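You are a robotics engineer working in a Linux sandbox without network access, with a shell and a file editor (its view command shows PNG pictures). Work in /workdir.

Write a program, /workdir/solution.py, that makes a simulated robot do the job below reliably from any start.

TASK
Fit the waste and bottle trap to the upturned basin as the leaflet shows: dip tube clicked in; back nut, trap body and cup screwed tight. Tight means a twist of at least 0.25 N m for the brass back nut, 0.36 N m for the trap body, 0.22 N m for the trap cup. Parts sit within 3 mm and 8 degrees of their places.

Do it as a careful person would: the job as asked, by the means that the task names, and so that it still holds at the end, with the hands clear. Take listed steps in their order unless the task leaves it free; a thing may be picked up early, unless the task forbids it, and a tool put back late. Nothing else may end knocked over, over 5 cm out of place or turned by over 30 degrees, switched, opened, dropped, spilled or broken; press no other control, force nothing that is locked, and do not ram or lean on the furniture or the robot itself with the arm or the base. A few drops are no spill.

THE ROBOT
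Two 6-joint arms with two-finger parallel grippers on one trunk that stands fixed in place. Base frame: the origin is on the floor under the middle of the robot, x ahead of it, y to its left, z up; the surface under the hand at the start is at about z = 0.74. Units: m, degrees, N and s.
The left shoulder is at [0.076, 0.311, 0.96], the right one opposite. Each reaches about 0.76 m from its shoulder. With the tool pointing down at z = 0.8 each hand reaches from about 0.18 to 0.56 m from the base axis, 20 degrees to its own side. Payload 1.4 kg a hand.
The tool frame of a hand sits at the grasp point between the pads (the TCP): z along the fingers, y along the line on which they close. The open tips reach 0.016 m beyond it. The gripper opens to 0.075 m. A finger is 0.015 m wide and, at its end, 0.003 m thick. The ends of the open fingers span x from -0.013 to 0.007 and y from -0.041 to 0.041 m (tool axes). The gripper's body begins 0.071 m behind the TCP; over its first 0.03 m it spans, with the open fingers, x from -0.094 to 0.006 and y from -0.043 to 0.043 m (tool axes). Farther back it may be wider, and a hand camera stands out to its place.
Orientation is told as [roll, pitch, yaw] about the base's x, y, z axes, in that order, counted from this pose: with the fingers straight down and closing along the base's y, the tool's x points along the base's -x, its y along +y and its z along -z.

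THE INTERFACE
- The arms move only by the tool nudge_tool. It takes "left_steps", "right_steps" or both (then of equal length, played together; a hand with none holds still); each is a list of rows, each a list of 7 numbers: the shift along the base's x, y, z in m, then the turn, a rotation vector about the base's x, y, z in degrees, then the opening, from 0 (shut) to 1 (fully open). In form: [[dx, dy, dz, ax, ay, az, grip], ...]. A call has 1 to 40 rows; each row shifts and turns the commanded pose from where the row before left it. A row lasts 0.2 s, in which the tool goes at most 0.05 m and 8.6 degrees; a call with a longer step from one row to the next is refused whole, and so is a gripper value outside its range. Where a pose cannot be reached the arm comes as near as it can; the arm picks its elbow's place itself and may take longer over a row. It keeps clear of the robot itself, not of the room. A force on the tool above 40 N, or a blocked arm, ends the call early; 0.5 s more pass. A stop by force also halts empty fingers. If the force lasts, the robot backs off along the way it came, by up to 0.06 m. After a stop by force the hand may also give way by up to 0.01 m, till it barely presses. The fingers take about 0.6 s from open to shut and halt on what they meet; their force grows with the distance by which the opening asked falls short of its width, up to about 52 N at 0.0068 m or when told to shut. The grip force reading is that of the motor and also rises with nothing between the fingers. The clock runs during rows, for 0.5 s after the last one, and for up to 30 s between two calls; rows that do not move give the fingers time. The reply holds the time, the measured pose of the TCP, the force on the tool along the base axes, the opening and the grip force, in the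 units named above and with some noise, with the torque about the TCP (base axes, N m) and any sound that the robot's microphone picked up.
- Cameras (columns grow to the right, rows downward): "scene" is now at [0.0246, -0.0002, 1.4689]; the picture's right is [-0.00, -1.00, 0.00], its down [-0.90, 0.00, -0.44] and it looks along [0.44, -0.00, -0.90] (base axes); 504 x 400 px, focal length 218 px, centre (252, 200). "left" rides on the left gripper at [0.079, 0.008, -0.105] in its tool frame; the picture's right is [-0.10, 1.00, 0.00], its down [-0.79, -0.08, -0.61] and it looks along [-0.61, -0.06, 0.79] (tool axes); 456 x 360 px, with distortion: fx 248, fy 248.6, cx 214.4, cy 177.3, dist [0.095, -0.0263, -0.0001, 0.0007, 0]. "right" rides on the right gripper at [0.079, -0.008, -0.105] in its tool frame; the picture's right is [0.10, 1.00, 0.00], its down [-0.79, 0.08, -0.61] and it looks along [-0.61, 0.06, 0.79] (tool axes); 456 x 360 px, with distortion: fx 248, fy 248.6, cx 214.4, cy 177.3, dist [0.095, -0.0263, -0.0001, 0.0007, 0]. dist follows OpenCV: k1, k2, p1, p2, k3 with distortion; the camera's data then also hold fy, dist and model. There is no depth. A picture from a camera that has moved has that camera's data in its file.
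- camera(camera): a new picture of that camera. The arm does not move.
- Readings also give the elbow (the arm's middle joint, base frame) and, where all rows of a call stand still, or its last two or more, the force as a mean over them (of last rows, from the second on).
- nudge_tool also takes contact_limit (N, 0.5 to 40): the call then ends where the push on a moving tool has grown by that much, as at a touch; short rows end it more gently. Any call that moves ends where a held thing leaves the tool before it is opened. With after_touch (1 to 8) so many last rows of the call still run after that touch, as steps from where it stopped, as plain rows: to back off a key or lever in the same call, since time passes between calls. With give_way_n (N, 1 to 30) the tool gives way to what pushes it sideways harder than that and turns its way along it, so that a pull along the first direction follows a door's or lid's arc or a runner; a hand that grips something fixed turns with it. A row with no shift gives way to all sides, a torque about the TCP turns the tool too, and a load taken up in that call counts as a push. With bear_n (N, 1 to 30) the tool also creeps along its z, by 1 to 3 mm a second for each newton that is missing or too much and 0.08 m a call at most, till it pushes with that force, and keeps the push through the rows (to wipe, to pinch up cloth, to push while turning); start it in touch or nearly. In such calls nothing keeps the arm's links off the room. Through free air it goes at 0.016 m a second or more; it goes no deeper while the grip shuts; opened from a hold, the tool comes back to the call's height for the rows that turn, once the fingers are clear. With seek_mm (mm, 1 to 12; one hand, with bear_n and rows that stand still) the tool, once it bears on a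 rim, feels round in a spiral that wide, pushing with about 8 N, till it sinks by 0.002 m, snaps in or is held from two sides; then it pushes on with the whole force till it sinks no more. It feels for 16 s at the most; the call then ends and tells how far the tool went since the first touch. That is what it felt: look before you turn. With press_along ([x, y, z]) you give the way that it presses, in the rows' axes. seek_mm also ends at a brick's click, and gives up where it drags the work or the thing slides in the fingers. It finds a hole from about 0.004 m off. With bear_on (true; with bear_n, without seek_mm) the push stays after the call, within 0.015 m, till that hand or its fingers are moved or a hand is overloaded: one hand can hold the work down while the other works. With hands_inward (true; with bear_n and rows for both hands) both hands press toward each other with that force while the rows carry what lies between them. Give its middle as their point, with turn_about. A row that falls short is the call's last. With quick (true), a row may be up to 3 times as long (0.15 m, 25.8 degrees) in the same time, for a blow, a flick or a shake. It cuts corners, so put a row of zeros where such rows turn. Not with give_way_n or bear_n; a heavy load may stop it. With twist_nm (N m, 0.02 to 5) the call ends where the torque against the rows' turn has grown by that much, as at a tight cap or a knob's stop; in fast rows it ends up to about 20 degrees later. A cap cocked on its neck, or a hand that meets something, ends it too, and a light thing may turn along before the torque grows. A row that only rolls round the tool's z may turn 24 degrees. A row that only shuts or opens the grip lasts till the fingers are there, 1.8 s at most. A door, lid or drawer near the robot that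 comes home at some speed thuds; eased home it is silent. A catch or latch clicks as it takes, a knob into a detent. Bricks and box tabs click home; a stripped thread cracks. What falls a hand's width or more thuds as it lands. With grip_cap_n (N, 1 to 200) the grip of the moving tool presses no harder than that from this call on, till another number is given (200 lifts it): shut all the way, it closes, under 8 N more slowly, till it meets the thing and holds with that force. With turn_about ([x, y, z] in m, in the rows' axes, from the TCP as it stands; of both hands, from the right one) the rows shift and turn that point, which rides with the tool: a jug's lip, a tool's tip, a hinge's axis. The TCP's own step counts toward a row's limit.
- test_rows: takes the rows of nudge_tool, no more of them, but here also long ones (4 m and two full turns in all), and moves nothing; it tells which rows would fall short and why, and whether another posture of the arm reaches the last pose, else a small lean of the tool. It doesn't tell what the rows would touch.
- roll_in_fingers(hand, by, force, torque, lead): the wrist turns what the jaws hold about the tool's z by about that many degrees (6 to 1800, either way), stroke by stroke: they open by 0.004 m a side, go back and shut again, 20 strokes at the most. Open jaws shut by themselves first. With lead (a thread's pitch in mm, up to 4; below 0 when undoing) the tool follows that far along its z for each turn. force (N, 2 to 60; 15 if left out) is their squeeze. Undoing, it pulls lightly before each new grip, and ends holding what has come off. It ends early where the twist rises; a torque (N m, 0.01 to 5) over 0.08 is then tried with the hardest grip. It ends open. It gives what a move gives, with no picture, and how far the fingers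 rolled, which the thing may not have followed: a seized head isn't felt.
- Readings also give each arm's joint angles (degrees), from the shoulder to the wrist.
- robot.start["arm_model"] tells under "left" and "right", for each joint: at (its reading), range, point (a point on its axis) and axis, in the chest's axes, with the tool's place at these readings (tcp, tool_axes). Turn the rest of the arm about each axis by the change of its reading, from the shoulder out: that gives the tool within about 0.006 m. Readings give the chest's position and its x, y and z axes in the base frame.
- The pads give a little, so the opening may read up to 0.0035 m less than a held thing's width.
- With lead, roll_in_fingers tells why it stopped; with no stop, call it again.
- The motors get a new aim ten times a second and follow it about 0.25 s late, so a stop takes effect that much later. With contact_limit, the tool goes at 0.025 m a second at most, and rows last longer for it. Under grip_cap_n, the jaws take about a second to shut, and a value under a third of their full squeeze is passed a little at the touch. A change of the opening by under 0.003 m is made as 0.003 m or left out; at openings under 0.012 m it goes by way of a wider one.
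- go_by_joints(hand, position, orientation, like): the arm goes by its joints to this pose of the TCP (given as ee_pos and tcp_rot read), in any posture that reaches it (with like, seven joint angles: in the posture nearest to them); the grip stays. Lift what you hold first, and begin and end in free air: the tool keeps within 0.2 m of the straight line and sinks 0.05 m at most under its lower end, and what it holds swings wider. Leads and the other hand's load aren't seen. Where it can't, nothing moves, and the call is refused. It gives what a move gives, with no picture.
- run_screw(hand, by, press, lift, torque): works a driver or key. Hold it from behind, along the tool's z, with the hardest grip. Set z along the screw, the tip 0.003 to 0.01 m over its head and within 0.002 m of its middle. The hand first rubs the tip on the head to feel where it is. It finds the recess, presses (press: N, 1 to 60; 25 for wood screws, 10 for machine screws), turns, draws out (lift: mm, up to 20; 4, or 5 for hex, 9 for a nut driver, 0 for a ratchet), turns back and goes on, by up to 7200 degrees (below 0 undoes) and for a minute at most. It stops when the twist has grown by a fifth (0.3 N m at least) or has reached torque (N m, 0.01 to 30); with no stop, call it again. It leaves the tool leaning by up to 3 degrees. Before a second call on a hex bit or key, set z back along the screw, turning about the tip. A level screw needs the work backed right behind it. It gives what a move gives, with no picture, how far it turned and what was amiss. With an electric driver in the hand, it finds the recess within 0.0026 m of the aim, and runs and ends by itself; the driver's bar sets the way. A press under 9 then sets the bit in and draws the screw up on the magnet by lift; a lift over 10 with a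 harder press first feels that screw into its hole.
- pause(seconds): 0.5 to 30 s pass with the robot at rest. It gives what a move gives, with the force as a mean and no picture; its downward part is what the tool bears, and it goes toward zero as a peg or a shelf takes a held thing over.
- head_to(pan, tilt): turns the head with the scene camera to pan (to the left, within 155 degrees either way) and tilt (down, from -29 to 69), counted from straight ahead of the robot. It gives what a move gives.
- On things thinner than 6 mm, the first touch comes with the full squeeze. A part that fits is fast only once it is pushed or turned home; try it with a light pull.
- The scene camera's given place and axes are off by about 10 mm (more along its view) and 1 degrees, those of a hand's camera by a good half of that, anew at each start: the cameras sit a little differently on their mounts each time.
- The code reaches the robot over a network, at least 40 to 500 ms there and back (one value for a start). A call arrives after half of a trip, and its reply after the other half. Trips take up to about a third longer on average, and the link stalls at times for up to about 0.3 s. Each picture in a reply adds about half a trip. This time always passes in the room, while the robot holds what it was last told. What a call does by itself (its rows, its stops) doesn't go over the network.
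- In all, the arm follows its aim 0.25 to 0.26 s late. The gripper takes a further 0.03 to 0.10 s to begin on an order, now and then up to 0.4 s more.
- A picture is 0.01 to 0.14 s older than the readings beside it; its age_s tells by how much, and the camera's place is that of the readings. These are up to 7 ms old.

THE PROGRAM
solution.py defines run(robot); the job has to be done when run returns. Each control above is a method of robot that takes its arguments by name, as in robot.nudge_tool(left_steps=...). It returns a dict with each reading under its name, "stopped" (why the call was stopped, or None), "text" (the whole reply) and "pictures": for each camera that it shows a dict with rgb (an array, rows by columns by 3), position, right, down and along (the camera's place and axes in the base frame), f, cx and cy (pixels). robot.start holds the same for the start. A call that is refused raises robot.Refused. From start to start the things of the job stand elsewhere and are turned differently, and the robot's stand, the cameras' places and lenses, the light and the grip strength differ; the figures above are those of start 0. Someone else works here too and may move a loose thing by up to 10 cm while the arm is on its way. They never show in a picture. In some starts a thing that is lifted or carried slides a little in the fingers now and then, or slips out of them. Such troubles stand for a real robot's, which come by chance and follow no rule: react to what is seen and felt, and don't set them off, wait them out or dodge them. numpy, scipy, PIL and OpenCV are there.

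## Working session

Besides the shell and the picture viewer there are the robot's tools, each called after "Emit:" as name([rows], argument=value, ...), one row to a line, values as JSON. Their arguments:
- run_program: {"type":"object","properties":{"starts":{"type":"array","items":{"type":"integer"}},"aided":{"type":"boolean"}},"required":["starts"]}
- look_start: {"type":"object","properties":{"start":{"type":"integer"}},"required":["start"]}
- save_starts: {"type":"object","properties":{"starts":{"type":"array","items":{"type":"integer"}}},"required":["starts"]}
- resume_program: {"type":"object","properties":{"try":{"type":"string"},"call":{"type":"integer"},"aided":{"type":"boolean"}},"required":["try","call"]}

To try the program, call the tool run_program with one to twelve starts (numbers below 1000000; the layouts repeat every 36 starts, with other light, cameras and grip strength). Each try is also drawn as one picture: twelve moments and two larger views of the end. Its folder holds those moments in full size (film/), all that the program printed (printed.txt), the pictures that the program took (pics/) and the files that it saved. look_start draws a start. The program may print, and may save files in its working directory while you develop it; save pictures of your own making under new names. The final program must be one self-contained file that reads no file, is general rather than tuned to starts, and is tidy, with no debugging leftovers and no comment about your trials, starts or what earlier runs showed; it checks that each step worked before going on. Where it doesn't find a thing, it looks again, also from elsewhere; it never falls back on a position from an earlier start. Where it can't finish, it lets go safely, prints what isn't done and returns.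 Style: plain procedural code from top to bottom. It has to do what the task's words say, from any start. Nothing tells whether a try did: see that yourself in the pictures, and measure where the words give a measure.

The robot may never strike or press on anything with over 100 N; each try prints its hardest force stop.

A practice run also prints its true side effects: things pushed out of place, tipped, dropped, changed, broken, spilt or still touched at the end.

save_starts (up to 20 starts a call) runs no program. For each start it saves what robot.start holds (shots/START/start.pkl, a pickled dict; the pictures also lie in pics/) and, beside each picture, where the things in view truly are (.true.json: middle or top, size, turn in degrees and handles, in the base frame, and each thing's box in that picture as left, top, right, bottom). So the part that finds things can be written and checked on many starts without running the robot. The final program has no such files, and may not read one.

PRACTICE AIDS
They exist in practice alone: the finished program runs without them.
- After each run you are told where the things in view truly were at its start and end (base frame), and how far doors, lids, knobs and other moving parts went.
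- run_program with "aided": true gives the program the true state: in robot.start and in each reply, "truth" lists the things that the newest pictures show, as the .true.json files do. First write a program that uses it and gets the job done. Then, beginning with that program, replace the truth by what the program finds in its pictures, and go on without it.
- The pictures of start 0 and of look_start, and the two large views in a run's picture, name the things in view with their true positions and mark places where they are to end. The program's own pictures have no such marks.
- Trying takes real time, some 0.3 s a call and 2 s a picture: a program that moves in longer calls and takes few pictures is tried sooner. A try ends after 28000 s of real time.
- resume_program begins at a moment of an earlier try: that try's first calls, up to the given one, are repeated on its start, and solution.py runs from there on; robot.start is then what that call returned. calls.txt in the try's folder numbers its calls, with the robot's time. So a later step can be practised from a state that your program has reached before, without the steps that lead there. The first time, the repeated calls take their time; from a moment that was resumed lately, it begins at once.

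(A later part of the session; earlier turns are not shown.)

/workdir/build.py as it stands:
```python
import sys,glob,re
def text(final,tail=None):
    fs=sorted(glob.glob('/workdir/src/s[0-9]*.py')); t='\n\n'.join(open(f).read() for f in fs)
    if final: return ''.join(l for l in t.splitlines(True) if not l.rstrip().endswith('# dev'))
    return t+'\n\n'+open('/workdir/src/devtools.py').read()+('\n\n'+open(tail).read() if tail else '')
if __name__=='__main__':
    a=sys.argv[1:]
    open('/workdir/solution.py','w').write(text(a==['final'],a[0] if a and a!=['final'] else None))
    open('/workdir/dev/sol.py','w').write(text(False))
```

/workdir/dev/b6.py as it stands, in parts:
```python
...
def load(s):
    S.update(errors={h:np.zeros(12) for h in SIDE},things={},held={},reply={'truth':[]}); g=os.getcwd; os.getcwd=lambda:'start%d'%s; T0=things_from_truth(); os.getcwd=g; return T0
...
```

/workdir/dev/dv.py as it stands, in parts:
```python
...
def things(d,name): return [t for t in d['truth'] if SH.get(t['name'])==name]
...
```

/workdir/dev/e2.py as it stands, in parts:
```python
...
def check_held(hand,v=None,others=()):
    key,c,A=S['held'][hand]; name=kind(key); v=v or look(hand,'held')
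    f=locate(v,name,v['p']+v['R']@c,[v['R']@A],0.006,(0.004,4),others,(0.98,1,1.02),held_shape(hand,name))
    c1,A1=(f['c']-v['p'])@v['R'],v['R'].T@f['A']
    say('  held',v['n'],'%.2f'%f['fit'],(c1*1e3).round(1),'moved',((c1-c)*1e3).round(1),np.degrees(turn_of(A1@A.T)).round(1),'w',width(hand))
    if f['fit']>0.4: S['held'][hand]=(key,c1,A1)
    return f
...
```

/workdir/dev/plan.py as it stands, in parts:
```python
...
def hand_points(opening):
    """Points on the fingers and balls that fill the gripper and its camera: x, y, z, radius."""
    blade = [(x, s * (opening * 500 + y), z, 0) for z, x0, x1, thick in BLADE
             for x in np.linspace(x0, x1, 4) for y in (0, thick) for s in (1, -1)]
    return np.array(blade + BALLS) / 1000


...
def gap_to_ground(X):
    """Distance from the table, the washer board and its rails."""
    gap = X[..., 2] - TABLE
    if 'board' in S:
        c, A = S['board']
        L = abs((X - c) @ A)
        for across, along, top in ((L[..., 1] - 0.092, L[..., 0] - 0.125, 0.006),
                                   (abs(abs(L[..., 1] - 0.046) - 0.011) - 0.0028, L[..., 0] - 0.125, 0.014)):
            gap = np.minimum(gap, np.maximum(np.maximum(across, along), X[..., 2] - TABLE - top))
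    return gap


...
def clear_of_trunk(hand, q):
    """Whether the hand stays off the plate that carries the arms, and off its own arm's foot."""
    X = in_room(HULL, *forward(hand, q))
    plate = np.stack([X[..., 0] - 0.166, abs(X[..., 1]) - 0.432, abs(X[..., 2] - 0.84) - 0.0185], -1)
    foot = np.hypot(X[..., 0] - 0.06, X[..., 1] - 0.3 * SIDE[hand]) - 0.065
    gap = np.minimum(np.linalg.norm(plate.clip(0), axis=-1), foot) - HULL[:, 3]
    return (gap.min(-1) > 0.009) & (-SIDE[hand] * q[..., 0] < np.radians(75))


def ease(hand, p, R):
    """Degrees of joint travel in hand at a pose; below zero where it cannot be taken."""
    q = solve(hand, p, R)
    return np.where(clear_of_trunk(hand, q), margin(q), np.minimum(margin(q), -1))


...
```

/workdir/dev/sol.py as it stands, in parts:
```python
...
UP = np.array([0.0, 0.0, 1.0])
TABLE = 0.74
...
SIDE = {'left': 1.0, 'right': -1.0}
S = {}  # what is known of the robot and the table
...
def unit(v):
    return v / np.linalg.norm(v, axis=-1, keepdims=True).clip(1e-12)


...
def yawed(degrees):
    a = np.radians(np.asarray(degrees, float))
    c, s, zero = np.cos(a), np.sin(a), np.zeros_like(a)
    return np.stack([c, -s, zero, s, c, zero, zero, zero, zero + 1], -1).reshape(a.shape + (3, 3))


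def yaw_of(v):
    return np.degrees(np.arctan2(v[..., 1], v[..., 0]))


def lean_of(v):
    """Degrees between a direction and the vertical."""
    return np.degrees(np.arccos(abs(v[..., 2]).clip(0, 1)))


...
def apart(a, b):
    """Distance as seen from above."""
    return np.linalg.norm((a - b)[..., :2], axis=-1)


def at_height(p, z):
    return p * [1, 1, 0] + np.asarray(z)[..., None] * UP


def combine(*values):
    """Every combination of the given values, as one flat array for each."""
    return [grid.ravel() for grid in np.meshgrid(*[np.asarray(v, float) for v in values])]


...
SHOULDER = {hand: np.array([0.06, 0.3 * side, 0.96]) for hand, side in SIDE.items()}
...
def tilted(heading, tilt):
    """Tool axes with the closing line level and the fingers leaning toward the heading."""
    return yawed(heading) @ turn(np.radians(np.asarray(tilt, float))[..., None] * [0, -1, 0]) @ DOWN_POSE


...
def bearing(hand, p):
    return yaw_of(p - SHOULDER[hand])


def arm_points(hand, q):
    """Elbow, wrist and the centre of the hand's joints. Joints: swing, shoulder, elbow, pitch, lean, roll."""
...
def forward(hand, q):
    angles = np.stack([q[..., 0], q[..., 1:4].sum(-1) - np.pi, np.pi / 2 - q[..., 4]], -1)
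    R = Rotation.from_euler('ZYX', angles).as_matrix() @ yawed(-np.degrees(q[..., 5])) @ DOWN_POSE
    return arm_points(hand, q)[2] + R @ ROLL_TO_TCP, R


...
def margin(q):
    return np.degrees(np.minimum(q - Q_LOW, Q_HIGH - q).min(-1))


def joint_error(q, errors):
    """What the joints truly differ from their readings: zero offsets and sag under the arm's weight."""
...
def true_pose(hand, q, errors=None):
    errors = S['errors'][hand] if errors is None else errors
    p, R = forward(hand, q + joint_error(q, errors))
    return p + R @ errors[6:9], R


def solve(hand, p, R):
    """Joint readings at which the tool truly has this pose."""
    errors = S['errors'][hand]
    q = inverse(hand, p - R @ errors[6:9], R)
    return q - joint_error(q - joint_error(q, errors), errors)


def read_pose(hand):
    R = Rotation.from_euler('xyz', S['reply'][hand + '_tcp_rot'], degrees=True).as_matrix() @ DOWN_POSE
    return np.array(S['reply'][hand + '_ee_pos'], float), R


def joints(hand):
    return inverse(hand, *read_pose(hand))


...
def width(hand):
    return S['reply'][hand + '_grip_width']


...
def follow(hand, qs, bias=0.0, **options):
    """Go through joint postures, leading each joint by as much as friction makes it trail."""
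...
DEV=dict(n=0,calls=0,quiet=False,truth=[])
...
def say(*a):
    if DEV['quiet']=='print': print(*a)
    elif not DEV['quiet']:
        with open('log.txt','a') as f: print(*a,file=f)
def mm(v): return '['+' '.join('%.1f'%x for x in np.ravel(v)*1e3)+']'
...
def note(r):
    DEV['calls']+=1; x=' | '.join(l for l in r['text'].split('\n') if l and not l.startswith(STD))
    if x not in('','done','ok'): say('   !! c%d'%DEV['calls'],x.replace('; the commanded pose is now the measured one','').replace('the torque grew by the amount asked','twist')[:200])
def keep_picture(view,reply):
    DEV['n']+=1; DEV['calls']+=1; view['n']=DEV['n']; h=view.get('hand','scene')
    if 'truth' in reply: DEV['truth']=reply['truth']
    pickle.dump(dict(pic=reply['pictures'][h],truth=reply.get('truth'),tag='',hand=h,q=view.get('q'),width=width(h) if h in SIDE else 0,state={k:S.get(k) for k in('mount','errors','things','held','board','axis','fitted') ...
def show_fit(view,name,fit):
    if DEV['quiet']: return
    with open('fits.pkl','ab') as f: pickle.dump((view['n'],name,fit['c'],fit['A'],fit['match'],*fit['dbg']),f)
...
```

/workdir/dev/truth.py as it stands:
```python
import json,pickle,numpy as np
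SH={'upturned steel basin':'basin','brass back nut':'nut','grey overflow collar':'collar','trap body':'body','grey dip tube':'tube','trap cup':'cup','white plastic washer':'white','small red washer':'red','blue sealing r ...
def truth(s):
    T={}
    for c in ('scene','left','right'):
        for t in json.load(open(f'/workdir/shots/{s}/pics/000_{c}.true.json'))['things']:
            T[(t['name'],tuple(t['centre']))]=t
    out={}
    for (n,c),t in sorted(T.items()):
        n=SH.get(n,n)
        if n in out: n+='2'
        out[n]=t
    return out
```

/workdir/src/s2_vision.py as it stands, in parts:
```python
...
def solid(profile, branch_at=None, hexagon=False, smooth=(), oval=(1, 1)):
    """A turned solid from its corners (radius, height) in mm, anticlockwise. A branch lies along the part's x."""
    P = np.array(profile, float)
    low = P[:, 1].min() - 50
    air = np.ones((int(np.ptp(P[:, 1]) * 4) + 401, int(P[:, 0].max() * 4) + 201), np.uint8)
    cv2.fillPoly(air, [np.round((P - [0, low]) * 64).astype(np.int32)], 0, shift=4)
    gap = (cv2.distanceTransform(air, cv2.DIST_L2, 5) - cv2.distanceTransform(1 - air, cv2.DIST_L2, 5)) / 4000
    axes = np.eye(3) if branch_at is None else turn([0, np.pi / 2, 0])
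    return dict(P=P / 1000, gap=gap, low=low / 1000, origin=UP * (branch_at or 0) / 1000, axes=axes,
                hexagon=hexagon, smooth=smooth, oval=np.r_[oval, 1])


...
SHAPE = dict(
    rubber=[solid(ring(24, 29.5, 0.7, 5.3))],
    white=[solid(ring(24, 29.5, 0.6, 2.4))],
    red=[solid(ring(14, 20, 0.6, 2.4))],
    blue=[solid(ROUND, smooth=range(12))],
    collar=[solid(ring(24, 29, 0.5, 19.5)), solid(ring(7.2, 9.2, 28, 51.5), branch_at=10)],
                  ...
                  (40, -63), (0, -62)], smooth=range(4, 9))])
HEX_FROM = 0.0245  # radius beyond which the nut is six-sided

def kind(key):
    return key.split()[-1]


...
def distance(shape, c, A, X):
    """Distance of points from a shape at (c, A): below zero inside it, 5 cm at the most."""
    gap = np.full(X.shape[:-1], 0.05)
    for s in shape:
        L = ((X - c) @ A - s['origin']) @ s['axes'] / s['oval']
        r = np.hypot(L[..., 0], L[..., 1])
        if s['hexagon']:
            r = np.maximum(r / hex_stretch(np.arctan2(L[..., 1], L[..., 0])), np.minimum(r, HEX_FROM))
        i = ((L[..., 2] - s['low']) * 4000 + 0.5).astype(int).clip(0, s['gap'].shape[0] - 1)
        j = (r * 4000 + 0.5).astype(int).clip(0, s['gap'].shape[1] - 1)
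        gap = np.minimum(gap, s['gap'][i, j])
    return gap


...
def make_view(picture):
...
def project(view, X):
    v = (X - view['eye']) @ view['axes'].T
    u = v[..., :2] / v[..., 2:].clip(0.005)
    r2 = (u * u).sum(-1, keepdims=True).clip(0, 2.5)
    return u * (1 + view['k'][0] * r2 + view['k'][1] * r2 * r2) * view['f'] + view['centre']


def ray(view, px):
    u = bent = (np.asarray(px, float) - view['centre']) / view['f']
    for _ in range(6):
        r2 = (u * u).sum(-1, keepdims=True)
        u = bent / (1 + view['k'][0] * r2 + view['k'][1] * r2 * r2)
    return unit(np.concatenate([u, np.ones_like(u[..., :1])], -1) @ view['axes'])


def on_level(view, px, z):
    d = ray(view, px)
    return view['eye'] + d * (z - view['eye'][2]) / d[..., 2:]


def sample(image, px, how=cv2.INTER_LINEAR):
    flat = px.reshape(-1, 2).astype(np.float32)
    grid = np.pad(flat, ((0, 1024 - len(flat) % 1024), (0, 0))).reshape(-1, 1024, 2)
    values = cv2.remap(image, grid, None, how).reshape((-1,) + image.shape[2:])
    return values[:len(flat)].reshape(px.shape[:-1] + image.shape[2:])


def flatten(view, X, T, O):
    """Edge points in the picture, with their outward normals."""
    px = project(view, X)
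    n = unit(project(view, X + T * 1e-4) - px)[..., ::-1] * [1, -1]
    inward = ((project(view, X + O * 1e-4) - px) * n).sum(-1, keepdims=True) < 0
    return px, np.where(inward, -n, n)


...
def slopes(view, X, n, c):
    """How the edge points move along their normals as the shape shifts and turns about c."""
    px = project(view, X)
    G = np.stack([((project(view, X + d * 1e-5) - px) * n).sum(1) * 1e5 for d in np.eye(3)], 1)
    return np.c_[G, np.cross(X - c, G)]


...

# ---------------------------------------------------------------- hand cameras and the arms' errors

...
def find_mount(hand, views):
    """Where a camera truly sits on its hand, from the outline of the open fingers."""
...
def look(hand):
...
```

View /workdir/dev/z.png

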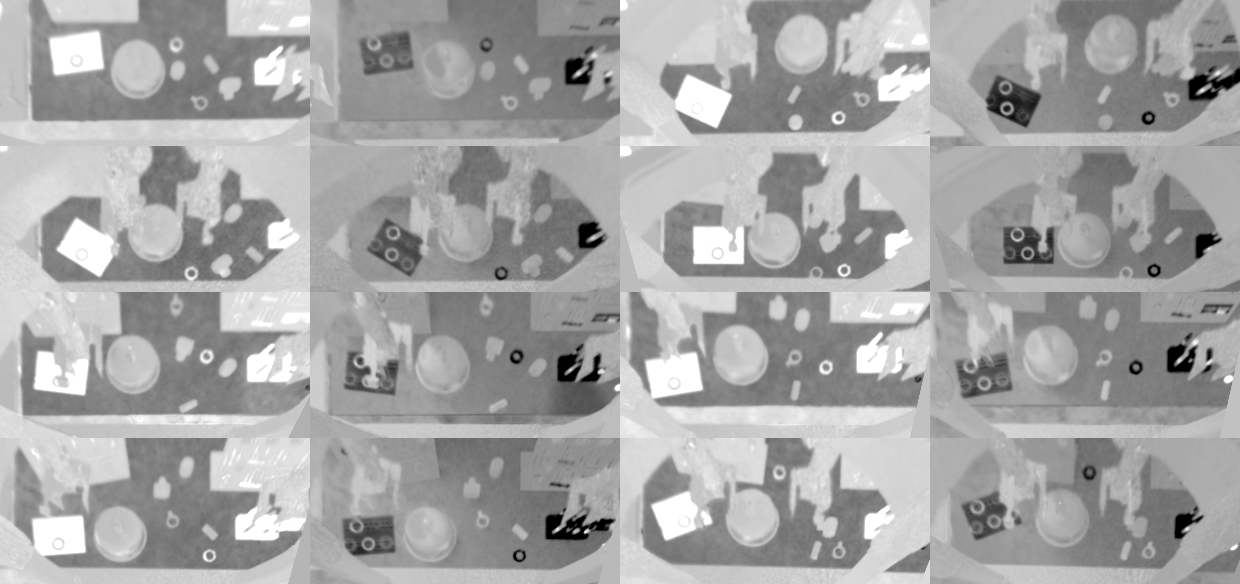

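```bash
cd /workdir; python3 - <<'E'
import re
t=open('src/s2_vision.py').read()
t=t.replace("low = P[:, 1].min() - 50","low = P[:, 1].min() - 100").replace("* 4) + 401, int(P[:, 0].max() * 4) + 201)","* 4) + 801, int(P[:, 0].max() * 4) + 401)")
t=t.replace("below zero inside it, 5 cm at the most","below zero inside it, 0.1 m at the most").replace("gap = np.full(X.shape[:-1], 0.05)","gap = np.full(X.shape[:-1], 0.1)")
t=t.replace('''# ---------------------------------------------------------------- hand cameras and''','''def find_bore(view, c, span):
    """The waste's bore, a dark disc, near where it is expected: its centre, and how well it matches."""
    a = np.arange(48) * np.pi / 24
    spokes = np.c_[np.cos(a), np.sin(a), 0 * a]
    rim, n = flatten(view, c + BORE * spokes, np.cross(UP, spokes), spokes)
    middle, light = rim.mean(0), np.log(cv2.GaussianBlur(view['grey'], (0, 0), 0.7) + 8)
    m = int(span * view['f'][0] / np.linalg.norm(c - view['eye'])) + 1
    shifts, scales = np.stack(combine(*[range(-m, m + 1)] * 2), 1)[:, None], np.array([0.88, 0.94, 1, 1.06, 1.12])
    scores = []
    for scale in scales:
        px = middle + shifts + (rim - middle) * scale
        inner, core = sample(light, px - 1.5 * n), sample(light, middle + shifts + (rim - middle) * 0.5)
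        step = (sample(light, px + 1.5 * n) - inner).clip(None, 0.8) * sample(view['free'], px)
        scores.append(step.mean(1) - abs(np.c_[inner, core] - np.median(core, 1)[:, None]).clip(0, 0.5).mean(1))
    k, i = np.unravel_index(np.argmax(scores), np.shape(scores))
    c = view['eye'] + ray(view, project(view, c) + shifts[i, 0]) * np.linalg.norm(c - view['eye']) / scales[k]
    steps = np.arange(-3.5, 3.55, 0.1)
    for _ in range(2):
        rim, n = flatten(view, c + BORE * spokes, np.cross(UP, spokes), spokes)
        grey = sample(view['grey'], rim[:, None] + steps[:, None] * n[:, None], cv2.INTER_CUBIC)
        half = (np.median(grey[:, 5:15]) + np.percentile(grey[:, 50:58].mean(1), 35)) / 2
        off = steps[((grey > half) & (steps > -2.45)).argmax(1)] - 0.05
        J = slopes(view, c + BORE * spokes, n, c)[:, :3]
        d = least_squares(lambda d: J @ d / 1000 - off, np.zeros(3), loss='cauchy', f_scale=0.25)
        c = c + d.x / 1000
    fit = dict(c=c, A=np.eye(3), match=(abs(d.fun) < 0.5).mean() * min(1, np.max(scores) / 0.3))
    show_fit(view, 'bore', dict(fit, dbg=(rim, abs(d.fun) < 0.5)))  # dev
    return fit


def off_table(view, area):
    """How far each pixel's tint is from the green of the table: 1 and more on things. area: where the table may be."""
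    tint = np.dstack([view['warm'], view['cool']])
    green = area & (tint.sum(2) < np.percentile(tint.sum(2)[area], 25))
    usual = np.median(tint[green], 0)
    for _ in range(3):
        weight = cv2.GaussianBlur(green.astype(np.float32), (0, 0), 14)[..., None]
        local = (cv2.GaussianBlur(tint * green[..., None], (0, 0), 14) + 0.01 * usual) / (weight + 0.01)
        off = ((tint - np.minimum(local, usual + 0.1)) / [0.1, 0.16]).max(2)
        green = area & (cv2.erode((off < 0.6).astype(np.uint8), np.ones((3, 3))) > 0)
    return off.astype(np.float32)


def shadow(view, shape, c, A):
    """The pixels that a shape covers."""
    covered = np.zeros(view['grey'].shape, np.uint8)
    a = np.arange(24) * np.pi / 12
    for s in shape:
        rims = [project(view, c + (np.c_[r * np.cos(a), r * np.sin(a), 0 * a + z] @ s['axes'].T + s['origin']) @ A.T)
                for r, z in s['P']]
        hull = cv2.convexHull((np.concatenate(rims).clip(-2000, 2000) * 16).astype(np.int32))
        cv2.fillConvexPoly(covered, hull, 1, shift=4)
    return covered


# ---------------------------------------------------------------- hand cameras and''')
t=t.replace("HEX_FROM = 0.0245","BORE = 0.012\nHEX_FROM = 0.0245")
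open('src/s2_vision.py','w').write(t)
E
cat > src/s3_room.py <<'E'
# ---------------------------------------------------------------- room for the arm

CELL = 0.004
GRID = np.stack(np.meshgrid(np.arange(0.1, 0.86, CELL), np.arange(-0.86, 0.86, CELL), [TABLE], indexing='ij'), -1)[:, :, 0]
BLADE = [(16, -6, 7, 3), (12, -8, 7, 3), (8, -12, 7, 3.5), (0, -19, 7, 4.5), (-8, -24, 7, 5.5), (-16, -29, 7, 6.5),
         (-30, -38, 8, 11), (-44, -50, 9, 15), (-58, -62, 10, 18)]  # a finger in mm: z, from x, to x, thickness
BALLS = ([(x, y, z, 14) for x in (-80, -56, -32, -8) for y in (-32, -11, 11, 32) for z in (-85, -100)]
         + [(-44, 0, -125, 42), (-44, 0, -166, 42), (40, 0, -118, 18), (76, 8, -120, 22), (76, -8, -120, 22)])
HULL = np.array([(0, 0, 0, 20), (71, 0, -120, 24), (-44, 0, -60, 68), (-44, 0, -166, 54), (-44, 30, -90, 34),
                 (-44, -30, -90, 34)]) / 1000
BOARD = np.array([0.125, 0.092])  # half its length and width
ROW, RAIL = 0.046, 0.011  # a row of washers from the board's middle, a rail from its row's middle


def hand_points(opening):
    """Points on the fingers and balls that fill the gripper and its camera: x, y, z, radius."""
    blade = [(x, side * (opening * 500 + y), z, 0) for z, x0, x1, thickness in BLADE
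             for x in np.linspace(x0, x1, 4) for y in (0, thickness) for side in (1, -1)]
    return np.array(blade + BALLS) / 1000


def part_points(name, c, A):
    """Small balls on a part's outside."""
    a = np.arange(8) * np.pi / 4
    rims = [s['origin'] + np.c_[r * np.cos(a), r * np.sin(a), 0 * a + z] @ s['axes'].T for s in SHAPE[name]
            for r in [s['P'][:, 0].max()] for z in np.linspace(s['P'][:, 1].min(), s['P'][:, 1].max(), 3)]
    X = c + np.concatenate(rims) @ A.T
    return np.c_[X, np.full(len(X), 0.002)]


def load_points(hand):
    """The hand as it is now, with what it holds."""
    points = hand_points(width(hand))
    if hand in S['held']:
        key, c, A = S['held'][hand]
        points = np.vstack([points, part_points(kind(key), c, A)])
    return points


def in_room(points, p, R):
    return p[..., None, :] + points[:, :3] @ np.swapaxes(R, -1, -2)


def on_grid(values, X):
    i, j = [((X[..., k] - GRID[0, 0, k]) / CELL + 0.5).astype(int).clip(0, GRID.shape[k] - 1) for k in (0, 1)]
    return values[i, j]


def gap_to_ground(X):
    """Distance from the table, the washer board and its rails."""
    c, A = S['board']
    along, across, height = np.moveaxis(abs((X - c) @ A), -1, 0)
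    board = np.maximum(np.maximum(along - BOARD[0], across - BOARD[1]), height - 0.006)
    rails = np.maximum(np.maximum(along - BOARD[0], abs(abs(across - ROW) - RAIL) - 0.0028), height - 0.014)
    return np.minimum(X[..., 2] - TABLE, np.minimum(board, rails))


def gap_to_things(X, skip=()):
    """Distance from the known parts and from everything else that stands on the table."""
    gap = np.min([np.hypot(on_grid(away, X), (X[..., 2] - top).clip(0)) for away, top in S['clutter']], 0)
    for key, (c, A) in S['things'].items():
        near = apart(X, c) < (0.24 if key == 'basin' else 0.18)
        if key not in skip and near.any():
            gap[near] = np.minimum(gap[near], distance(SHAPE[kind(key)], c, A, X[near]))
    return gap


def room(hand, qs, points, skip=()):
    """Clearance of the given points of the hand, and of the forearm, in each posture."""
    X = in_room(points, *true_pose(hand, qs))
    elbow, wrist, _ = arm_points(hand, qs + joint_error(qs, S['errors'][hand]))
    forearm = np.stack([elbow + (wrist - elbow) * u for u in (0.4, 0.6, 0.8, 1)], -2)
    X, radii = np.concatenate([X, forearm], -2), np.r_[points[:, 3], [0.04] * 4]
    return (gap_to_things(X, skip) - radii).min(-1), (gap_to_ground(X) - radii).min(-1)


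def clear_of_trunk(hand, q):
    """Whether the hand stays off the plate that carries the arms, and off its own arm's foot."""
    X = in_room(HULL, *forward(hand, q))
    plate = np.stack([X[..., 0] - 0.166, abs(X[..., 1]) - 0.432, abs(X[..., 2] - 0.84) - 0.0185], -1)
    gap = np.minimum(np.linalg.norm(plate.clip(0), axis=-1), apart(X, SHOULDER[hand]) - 0.065) - HULL[:, 3]
    return (gap.min(-1) > 0.009) & (-SIDE[hand] * q[..., 0] < np.radians(75))


def ease(hand, p, R):
    """Degrees of joint travel in hand at a pose; below zero where it cannot be taken."""
    q = solve(hand, p, R)
    return np.where(clear_of_trunk(hand, q), margin(q), np.minimum(margin(q), -1))


def way_to(hand, q1):
    """Postures that lead to q1, with the shoulder raised as far as it takes to clear everything."""
    q0, points, best = joints(hand), load_points(hand), (-np.inf, None)
    for raised in np.radians([0, 6, 12, 20, 30, 42, 56]):
        over = [np.r_[q[0], max(q[1] - raised, min(q[1], -0.6)), q[2:]] for q in (q0, q1)]
        corners = [q0, *over, q1]
        legs = [np.linspace(a, b, int(np.degrees(abs(b - a).max()) / 2) + 2) for a, b in zip(corners, corners[1:])]
        qs = np.vstack(legs)
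        gaps = np.minimum(*room(hand, qs, points))
        gone = np.degrees(np.r_[0, np.cumsum(abs(np.diff(qs, axis=0)).max(1))])
        need = np.minimum(0.03, np.minimum(gaps[0] + gone * 0.001, gaps[-1] + (gone[-1] - gone) * 0.001) - 0.002)
        score = min((gaps - need).min(), 0) - 0.002 * (~clear_of_trunk(hand, qs)).sum() - raised * 1e-4
        if score > best[0]:
            best = score, np.vstack([np.vstack([leg[3::3], leg[-1:]]) for leg in legs])
        if score > -0.001:
            break
    say('   way score %.3f' % best[0]) if best[0] < -0.005 else None  # dev
    return best[1]


def travel(hand, q):
    """Swing an arm to a posture, once the other one is out of the way."""
    for other in S['out'] - {hand}:
        park(other)
    S['out'].add(hand)
    for _ in range(2):
        if follow(hand, way_to(hand, q)) or not S['reply']['stopped']:
            return
        if hand in S['held']:
            check_held(hand)
    raise RuntimeError(f'the {hand} arm is held up')


def move_to(hand, p, R):
    travel(hand, solve(hand, p, R))


def park(hand):
    follow(hand, way_to(hand, np.radians([65 * SIDE[hand], -10, 100, 80, 90, 0])))
    S['out'].discard(hand)


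def look_at(hand, target, reach, side=0, slant=0):
    """A picture of a place from about that far, that many degrees round it and that far off the vertical."""
    gaze = unit(np.array([-0.3, 0, 0.95]))
    turns, tilts, reaches = combine(np.arange(-90, 91, 15), np.arange(-30, 56, 5), [reach, reach + 0.04])
    R = tilted(bearing(hand, target) + turns, tilts)
    eye = target - reaches[:, None] * (R @ gaze)
    p = eye - R @ S['mount'][hand][0]
    free, gaps = ease(hand, p, R), np.minimum(*room(hand, solve(hand, p, R), load_points(hand)))
    sight = target + (eye - target)[:, None] * np.linspace(0.2, 0.8, 7)[:, None]
    hidden = distance(SHAPE['basin'], *S['things']['basin'], sight).min(1) < 0.02
    cost = (abs(lean_of(R @ gaze) - slant) + 0.3 * abs(turns - side) + 200 * (reaches - reach) + 30 * hidden
            + 3 * (8 - free).clip(0) + 2000 * (0.035 - gaps).clip(0))
    cost[(free < 2) | (gaps < 0.01)] = np.inf
    if np.isinf(cost.min()):
        return None
    move_to(hand, p[cost.argmin()], R[cost.argmin()])
    return look(hand)
E
cat > src/s4_find.py <<'E'
# ---------------------------------------------------------------- finding things

WASTE_TOP = 0.872
RAIL_TOP = 0.754
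ON_BOARD = {'first rubber': (0.09, -ROW), 'white': (0, -ROW), 'second rubber': (-0.09, -ROW), 'red': (0.05, ROW),
            'blue': (-0.05, ROW)}
LOOSE = ('collar', 'nut', 'body', 'tube', 'cup')


def overview():
    """A picture of the whole table from the head, with the arms out of the way."""
    for hand in sorted(S['out']):
        park(hand)
    S['reply'] = S['robot'].head_to(pan=0, tilt=55)
    note(S['reply'])  # dev
    reply = S['robot'].camera(camera='scene')
    view = make_view(reply['pictures']['scene'])
    keep_picture(view, reply)  # dev
    S['head'] = read_table(view)


def read_table(view):
    rows, columns = np.indices(view['grey'].shape)
    X = on_level(view, np.dstack([columns, rows]), TABLE)
    area = (abs(X[..., 0] - 0.45) < 0.3) & (abs(X[..., 1]) < 0.8)
    return dict(view, off=off_table(view, area))


def from_above(values, height=0.0):
    """A map of the head's picture, laid out on the grid of the table."""
    return sample(values.astype(np.float32), project(S['head'], GRID + UP * height))


def ring_mean(values, inner, outer):
    r = np.hypot(*np.mgrid[-40:41, -40:41]) * CELL
    kernel = ((r >= inner) & (r <= outer)).astype(np.float32)
    return cv2.filter2D(values, -1, kernel / kernel.sum())


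def find_basin_and_board():
    head = S['head']
    usual = np.median(head['warm'][head['off'] < 0.5])
    wood = from_above(head['warm'] - usual > 0.42, 0.008)
    steel = from_above(head['off'] > 0.9, 0.02) * (1 - wood)
    green = from_above(head['off'] < 0.9)
    score = ring_mean(steel, 0, 0.115) + ring_mean(green, 0.14, 0.16)
    c = at_height(GRID.reshape(-1, 3)[score.argmax()], WASTE_TOP)
    boards = []
    wood = cv2.morphologyEx((wood > 0.5).astype(np.uint8), cv2.MORPH_CLOSE, np.ones((5, 5)))
    for contour in cv2.findContours(wood, cv2.RETR_EXTERNAL, cv2.CHAIN_APPROX_NONE)[0]:
        box = cv2.boxPoints(cv2.minAreaRect(contour))[:, ::-1] * CELL + GRID[0, 0, :2]
        short, long = sorted([box[1] - box[0], box[2] - box[1]], key=np.linalg.norm)
        sizes = np.array([np.linalg.norm(long), np.linalg.norm(short), cv2.contourArea(contour) * CELL ** 2])
        wrong = abs(sizes / [*2 * BOARD, 4 * BOARD.prod()] - 1).sum()
        boards.append((wrong, np.r_[box.mean(0), TABLE], yawed(yaw_of(long))))
    wrong, middle, A = min(boards, key=lambda b: b[0], default=(1, None, None))
    say('basin', mm(c), '%.2f' % score.max(), 'board', mm(middle), '%.0f %.2f' % (yaw_of(A[:, 0]), wrong))  # dev
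    if score.max() < 1.1 or wrong > 0.5:
        return False
    wood_ring = ring_mean(from_above(head['cool'] - head['warm'] + head['light'], 0.015), 0.022, 0.031)
    if on_grid(wood_ring, middle + A[:, 1] * ROW) > on_grid(wood_ring, middle - A[:, 1] * ROW):
        A = A @ yawed(180)
    S['board'] = middle, A
    S['things'].update(basin=(c, np.eye(3)), waste=(c, np.eye(3)))
    for key, place in ON_BOARD.items():
        S['things'][key] = at_height(middle + A[:, :2] @ place, RAIL_TOP), np.eye(3)
    return True


def unexplained():
    """The pixels of the head's picture that show something other than the table, the board and the known parts."""
    head, (c, A) = S['head'], S['board']
    known = np.zeros(head['grey'].shape, np.uint8)
    corners = c + np.array([(1, 1), (1, -1), (-1, -1), (-1, 1)]) * (BOARD + 0.004) @ A[:, :2].T + UP * 0.006
    cv2.fillConvexPoly(known, np.round(project(head, corners)).astype(np.int32), 1)
    for key, (c, A) in S['things'].items():
        known |= shadow(head, SHAPE[kind(key)], c, A)
    return (head['off'] > 1) & (cv2.dilate(known, np.ones((7, 7))) == 0)


def map_clutter():
    """Note where the table is not free. Things at its back may be as tall as the leaflets."""
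    taken = (from_above(unexplained()) > 0.5).astype(np.uint8)
    taken = cv2.morphologyEx(taken, cv2.MORPH_OPEN, np.ones((3, 3)))
    count, blobs = cv2.connectedComponents(taken)
    large = (np.bincount(blobs.ravel(), minlength=count) * CELL ** 2 > 0.012)[blobs] & (taken > 0)
    edge = np.median((from_above(S['head']['off']) < 1).argmax(0))
    behind_edge = np.arange(len(GRID))[:, None] > edge + 3
    layers = ((taken > 0) & behind_edge, TABLE + 0.06), (large & behind_edge, 0.875), (large & (GRID[..., 0] > 0.58), 1.01)
    S['clutter'] = [(cv2.distanceTransform((~cells).astype(np.uint8), cv2.DIST_L2, 5) * CELL, top) for cells, top in layers]
    S['bare'] = cv2.distanceTransform(1 - taken, cv2.DIST_L2, 5) * CELL


def likely_places():
    """Places where the head sees something small that is not yet known, the likeliest first."""
    taken = from_above(unexplained(), 0.012)
    score = np.minimum(ring_mean(taken, 0, 0.032), 0.6) - 0.8 * ring_mean(taken, 0.055, 0.075) + 0.1 * ring_mean(taken, 0, 0.04)
    score *= (np.minimum(*[apart(GRID, shoulder) for shoulder in SHOULDER.values()]) < 0.78) & (abs(GRID[..., 1]) < 0.7)
    places = []
    while score.max() > 0.12 and len(places) < 12:
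        places.append(GRID.reshape(-1, 3)[score.argmax()] + UP * 0.012)
        say('  likely', mm(places[-1][:2]), '%.2f' % score.max()) if DEV['quiet'] else None  # dev
        score[apart(GRID, places[-1]) < 0.055] = 0
    return places


def nearer_hands(p):
    return sorted(SIDE, key=lambda hand: apart(p, SHOULDER[hand]))
E
cat > src/s9_run.py <<'E'
# ---------------------------------------------------------------- the job

def begin(robot):
    S.clear()
    S.update(robot=robot, reply=robot.start, out=set(SIDE), things={}, held={}, sightings=[], aim={}, grip={}, mount={},
             errors={hand: np.zeros(12) for hand in SIDE}, board=(UP * 0.5, np.eye(3)),
             clutter=[(np.zeros(GRID.shape[:2]), WASTE_TOP)])
    S['told mount'] = {}
    for hand in SIDE:
        view, (p, R) = make_view(robot.start['pictures'][hand]), read_pose(hand)
        S['aim'][hand], S['grip'][hand] = joints(hand), 1.0
        S['told mount'][hand] = (view['eye'] - p) @ R, view['axes'] @ R
        S['mount'][hand] = find_mount(hand, [view])
E
cat > dev/t1.py <<'E'
def run(robot):
    begin(robot); overview()
    if not find_basin_and_board(): return
    map_clutter(); c=S['things']['waste'][0]
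    for h in SIDE:
        for reach,side,slant in ((0.24,0,25),(0.17,60,50),(0.17,-60,50),(0.16,0,65)):
            v=look_at(h,c,reach,side,slant); say('waste',h,v and v['n'])
    for p in likely_places():
        for h in nearer_hands(p):
            v=look_at(h,p,0.25)
            if v: say('part',v['n'],h,mm(p)); break
E
python3 build.py dev/t1.py; cat > dev/d2.py <<'E'
import sys; sys.path.insert(0,'/workdir/dev')
from sol import *
from truth import truth
DEV['quiet']='print'; ims=[]
for s in (0,2,5,9):
    d=pickle.load(open(f'/workdir/runs/009_start{s}/x_head.pkl','rb')); pic=d['pic'] if 'pic' in d else d
    S.update(things={},head=read_table(make_view(pic))); T=truth(s); print(s,T['basin']['centre'],T['board']['centre'],T['board']['yaw'],[T[n]['centre'][:2] for n in LOOSE])
    find_basin_and_board(); map_clutter(); DEV['quiet']=True; P=likely_places(); DEV['quiet']='print'; print([mm(p[:2]) for p in P],yaw_of(S['board'][1][:,0]))
    im=np.dstack([(from_above(S['head']['off'])*80).clip(0,255)]*3).astype(np.uint8)
    for k,(a,t) in enumerate(S['clutter']): im[a==0]=[(255,0,0),(0,160,0),(0,0,200)][k]
    for p in P: cv2.circle(im,tuple(((p[:2]-GRID[0,0,:2])/CELL)[::-1].astype(int)),3,(0,255,255),-1)
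    ims.append(im[::-1,::-1])
cv2.imwrite('/workdir/dev/z.png',np.vstack([np.hstack(ims[i:i+2]) for i in range(0,4,2)]))
E
python3 dev/d2.py
```

```text
0 [0.422, 0.043, 0.806] [0.397, 0.361, 0.747] -87.0 [[0.349, -0.194], [0.208, -0.005], [0.466, -0.178], [0.359, -0.393], [0.473, -0.427]]
basin [424.0 24.0 872.0] 2.00 board [383.8 326.0 740.0] 93 0.49
['[480.0 -444.0]', '[476.0 -192.0]', '[360.0 -404.0]', '[344.0 -212.0]', '[360.0 -548.0]', '[628.0 12.0]', '[596.0 -424.0]', '[220.0 -24.0]', '[756.0 -420.0]', '[444.0 -548.0]', '[640.0 392.0]', '[496.0 -688.0]'] -87.13759401430339
2 [0.48, -0.015, 0.806] [0.544, 0.332, 0.747] -65.0 [[0.761, -0.215], [0.443, -0.452], [0.536, -0.242], [0.696, -0.076], [0.548, -0.47]]
basin [496.0 -20.0 872.0] 1.93 board [596.0 -726.0 740.0] 90 0.57
['[564.0 -480.0]', '[444.0 -448.0]', '[552.0 -252.0]', '[708.0 -88.0]', '[772.0 -220.0]', '[520.0 188.0]', '[544.0 432.0]', '[756.0 -460.0]', '[508.0 -592.0]', '[664.0 248.0]', '[720.0 16.0]', '[764.0 380.0]'] -87.13759401430339
5 [0.53, 0.04, 0.806] [0.494, 0.383, 0.747] -82.0 [[0.341, 0.056], [0.576, -0.366], [0.46, -0.196], [0.372, -0.435], [0.465, -0.287]]
basin [552.0 32.0 872.0] 1.80 board [540.0 -708.0 740.0] 90 0.66
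['[580.0 -376.0]', '[384.0 -448.0]', '[480.0 -308.0]', '[484.0 -200.0]', '[540.0 468.0]', '[512.0 260.0]', '[712.0 -424.0]', '[604.0 268.0]', '[456.0 -556.0]', '[484.0 480.0]', '[548.0 -552.0]', '[448.0 -260.0]'] -87.13759401430339
9 [0.43, 0.09, 0.806] [0.37, 0.41, 0.747] -112.0 [[0.231, -0.063], [0.305, -0.263], [0.441, -0.166], [0.583, -0.237], [0.639, -0.027]]
basin [432.0 112.0 872.0] 1.92 board [422.0 -666.0 740.0] 90 1.01
['[644.0 -4.0]', '[444.0 -148.0]', '[584.0 -216.0]', '[292.0 -248.0]', '[256.0 376.0]', '[452.0 504.0]', '[168.0 -676.0]', '[224.0 -36.0]', '[284.0 480.0]', '[212.0 692.0]', '[528.0 196.0]', '[324.0 572.0]'] -87.13759401430339
```

View /workdir/dev/z.png

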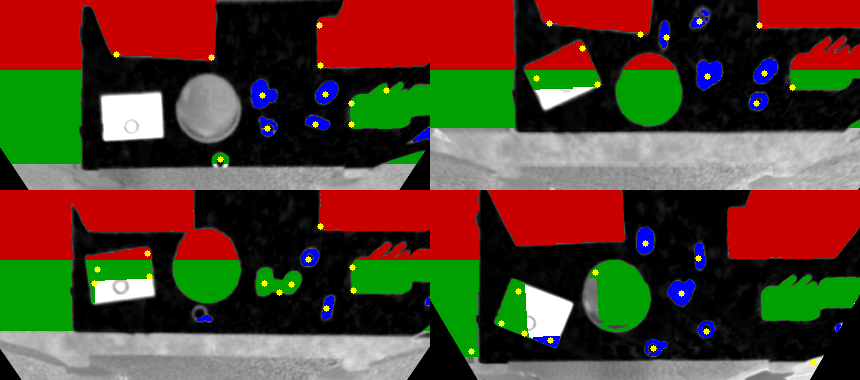

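```bash
cd /workdir; cat > dev/d3.py <<'E'
import sys; sys.path.insert(0,'/workdir/dev')
from sol import *
from truth import truth
for s in range(0,36,3):
    h=S['head']=read_table(make_view(pickle.load(open(f'/workdir/shots/{s}/start.pkl','rb'))['pictures']['scene'])); T=truth(s)
    usual=np.median(h['warm'][h['off']<0.5]); m=apart(GRID,np.array(T['board']['centre']))<0.08; b=apart(GRID,np.array(T['basin']['centre']))<0.11
    print(s,'%.2f'%usual,np.percentile(from_above(h['warm']-usual)[m],[10,30,50,90]).round(2),np.percentile(from_above(h['warm']-usual)[b],[5,50,95]).round(2),np.percentile(from_above(h['warm']-h['cool'])[m],[10,30,50,90]).round(2),np.percentile(from_above(h['warm']-h['cool'])[b],[5,50,95]).round(2))
E
python3 dev/d3.py
```

```text
0 -0.21 [0.34 0.43 0.46 0.49] [0.17 0.19 0.2 ] [0.23 0.42 0.52 0.64] [-0.09 -0.03 -0.  ]
3 -0.17 [0.26 0.35 0.37 0.4 ] [0.13 0.18 0.2 ] [0.16 0.33 0.4  0.49] [-0.05  0.    0.05]Traceback (most recent call last):
  File "/workdir/dev/d3.py", line 6, in <module>
    usual=np.median(h['warm'][h['off']<0.5]); m=apart(GRID,np.array(T['board']['centre']))<0.08; b=apart(GRID,np.array(T['basin']['centre']))<0.11
                                                                    ~^^^^^^^^^
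KeyError: 'board'
```

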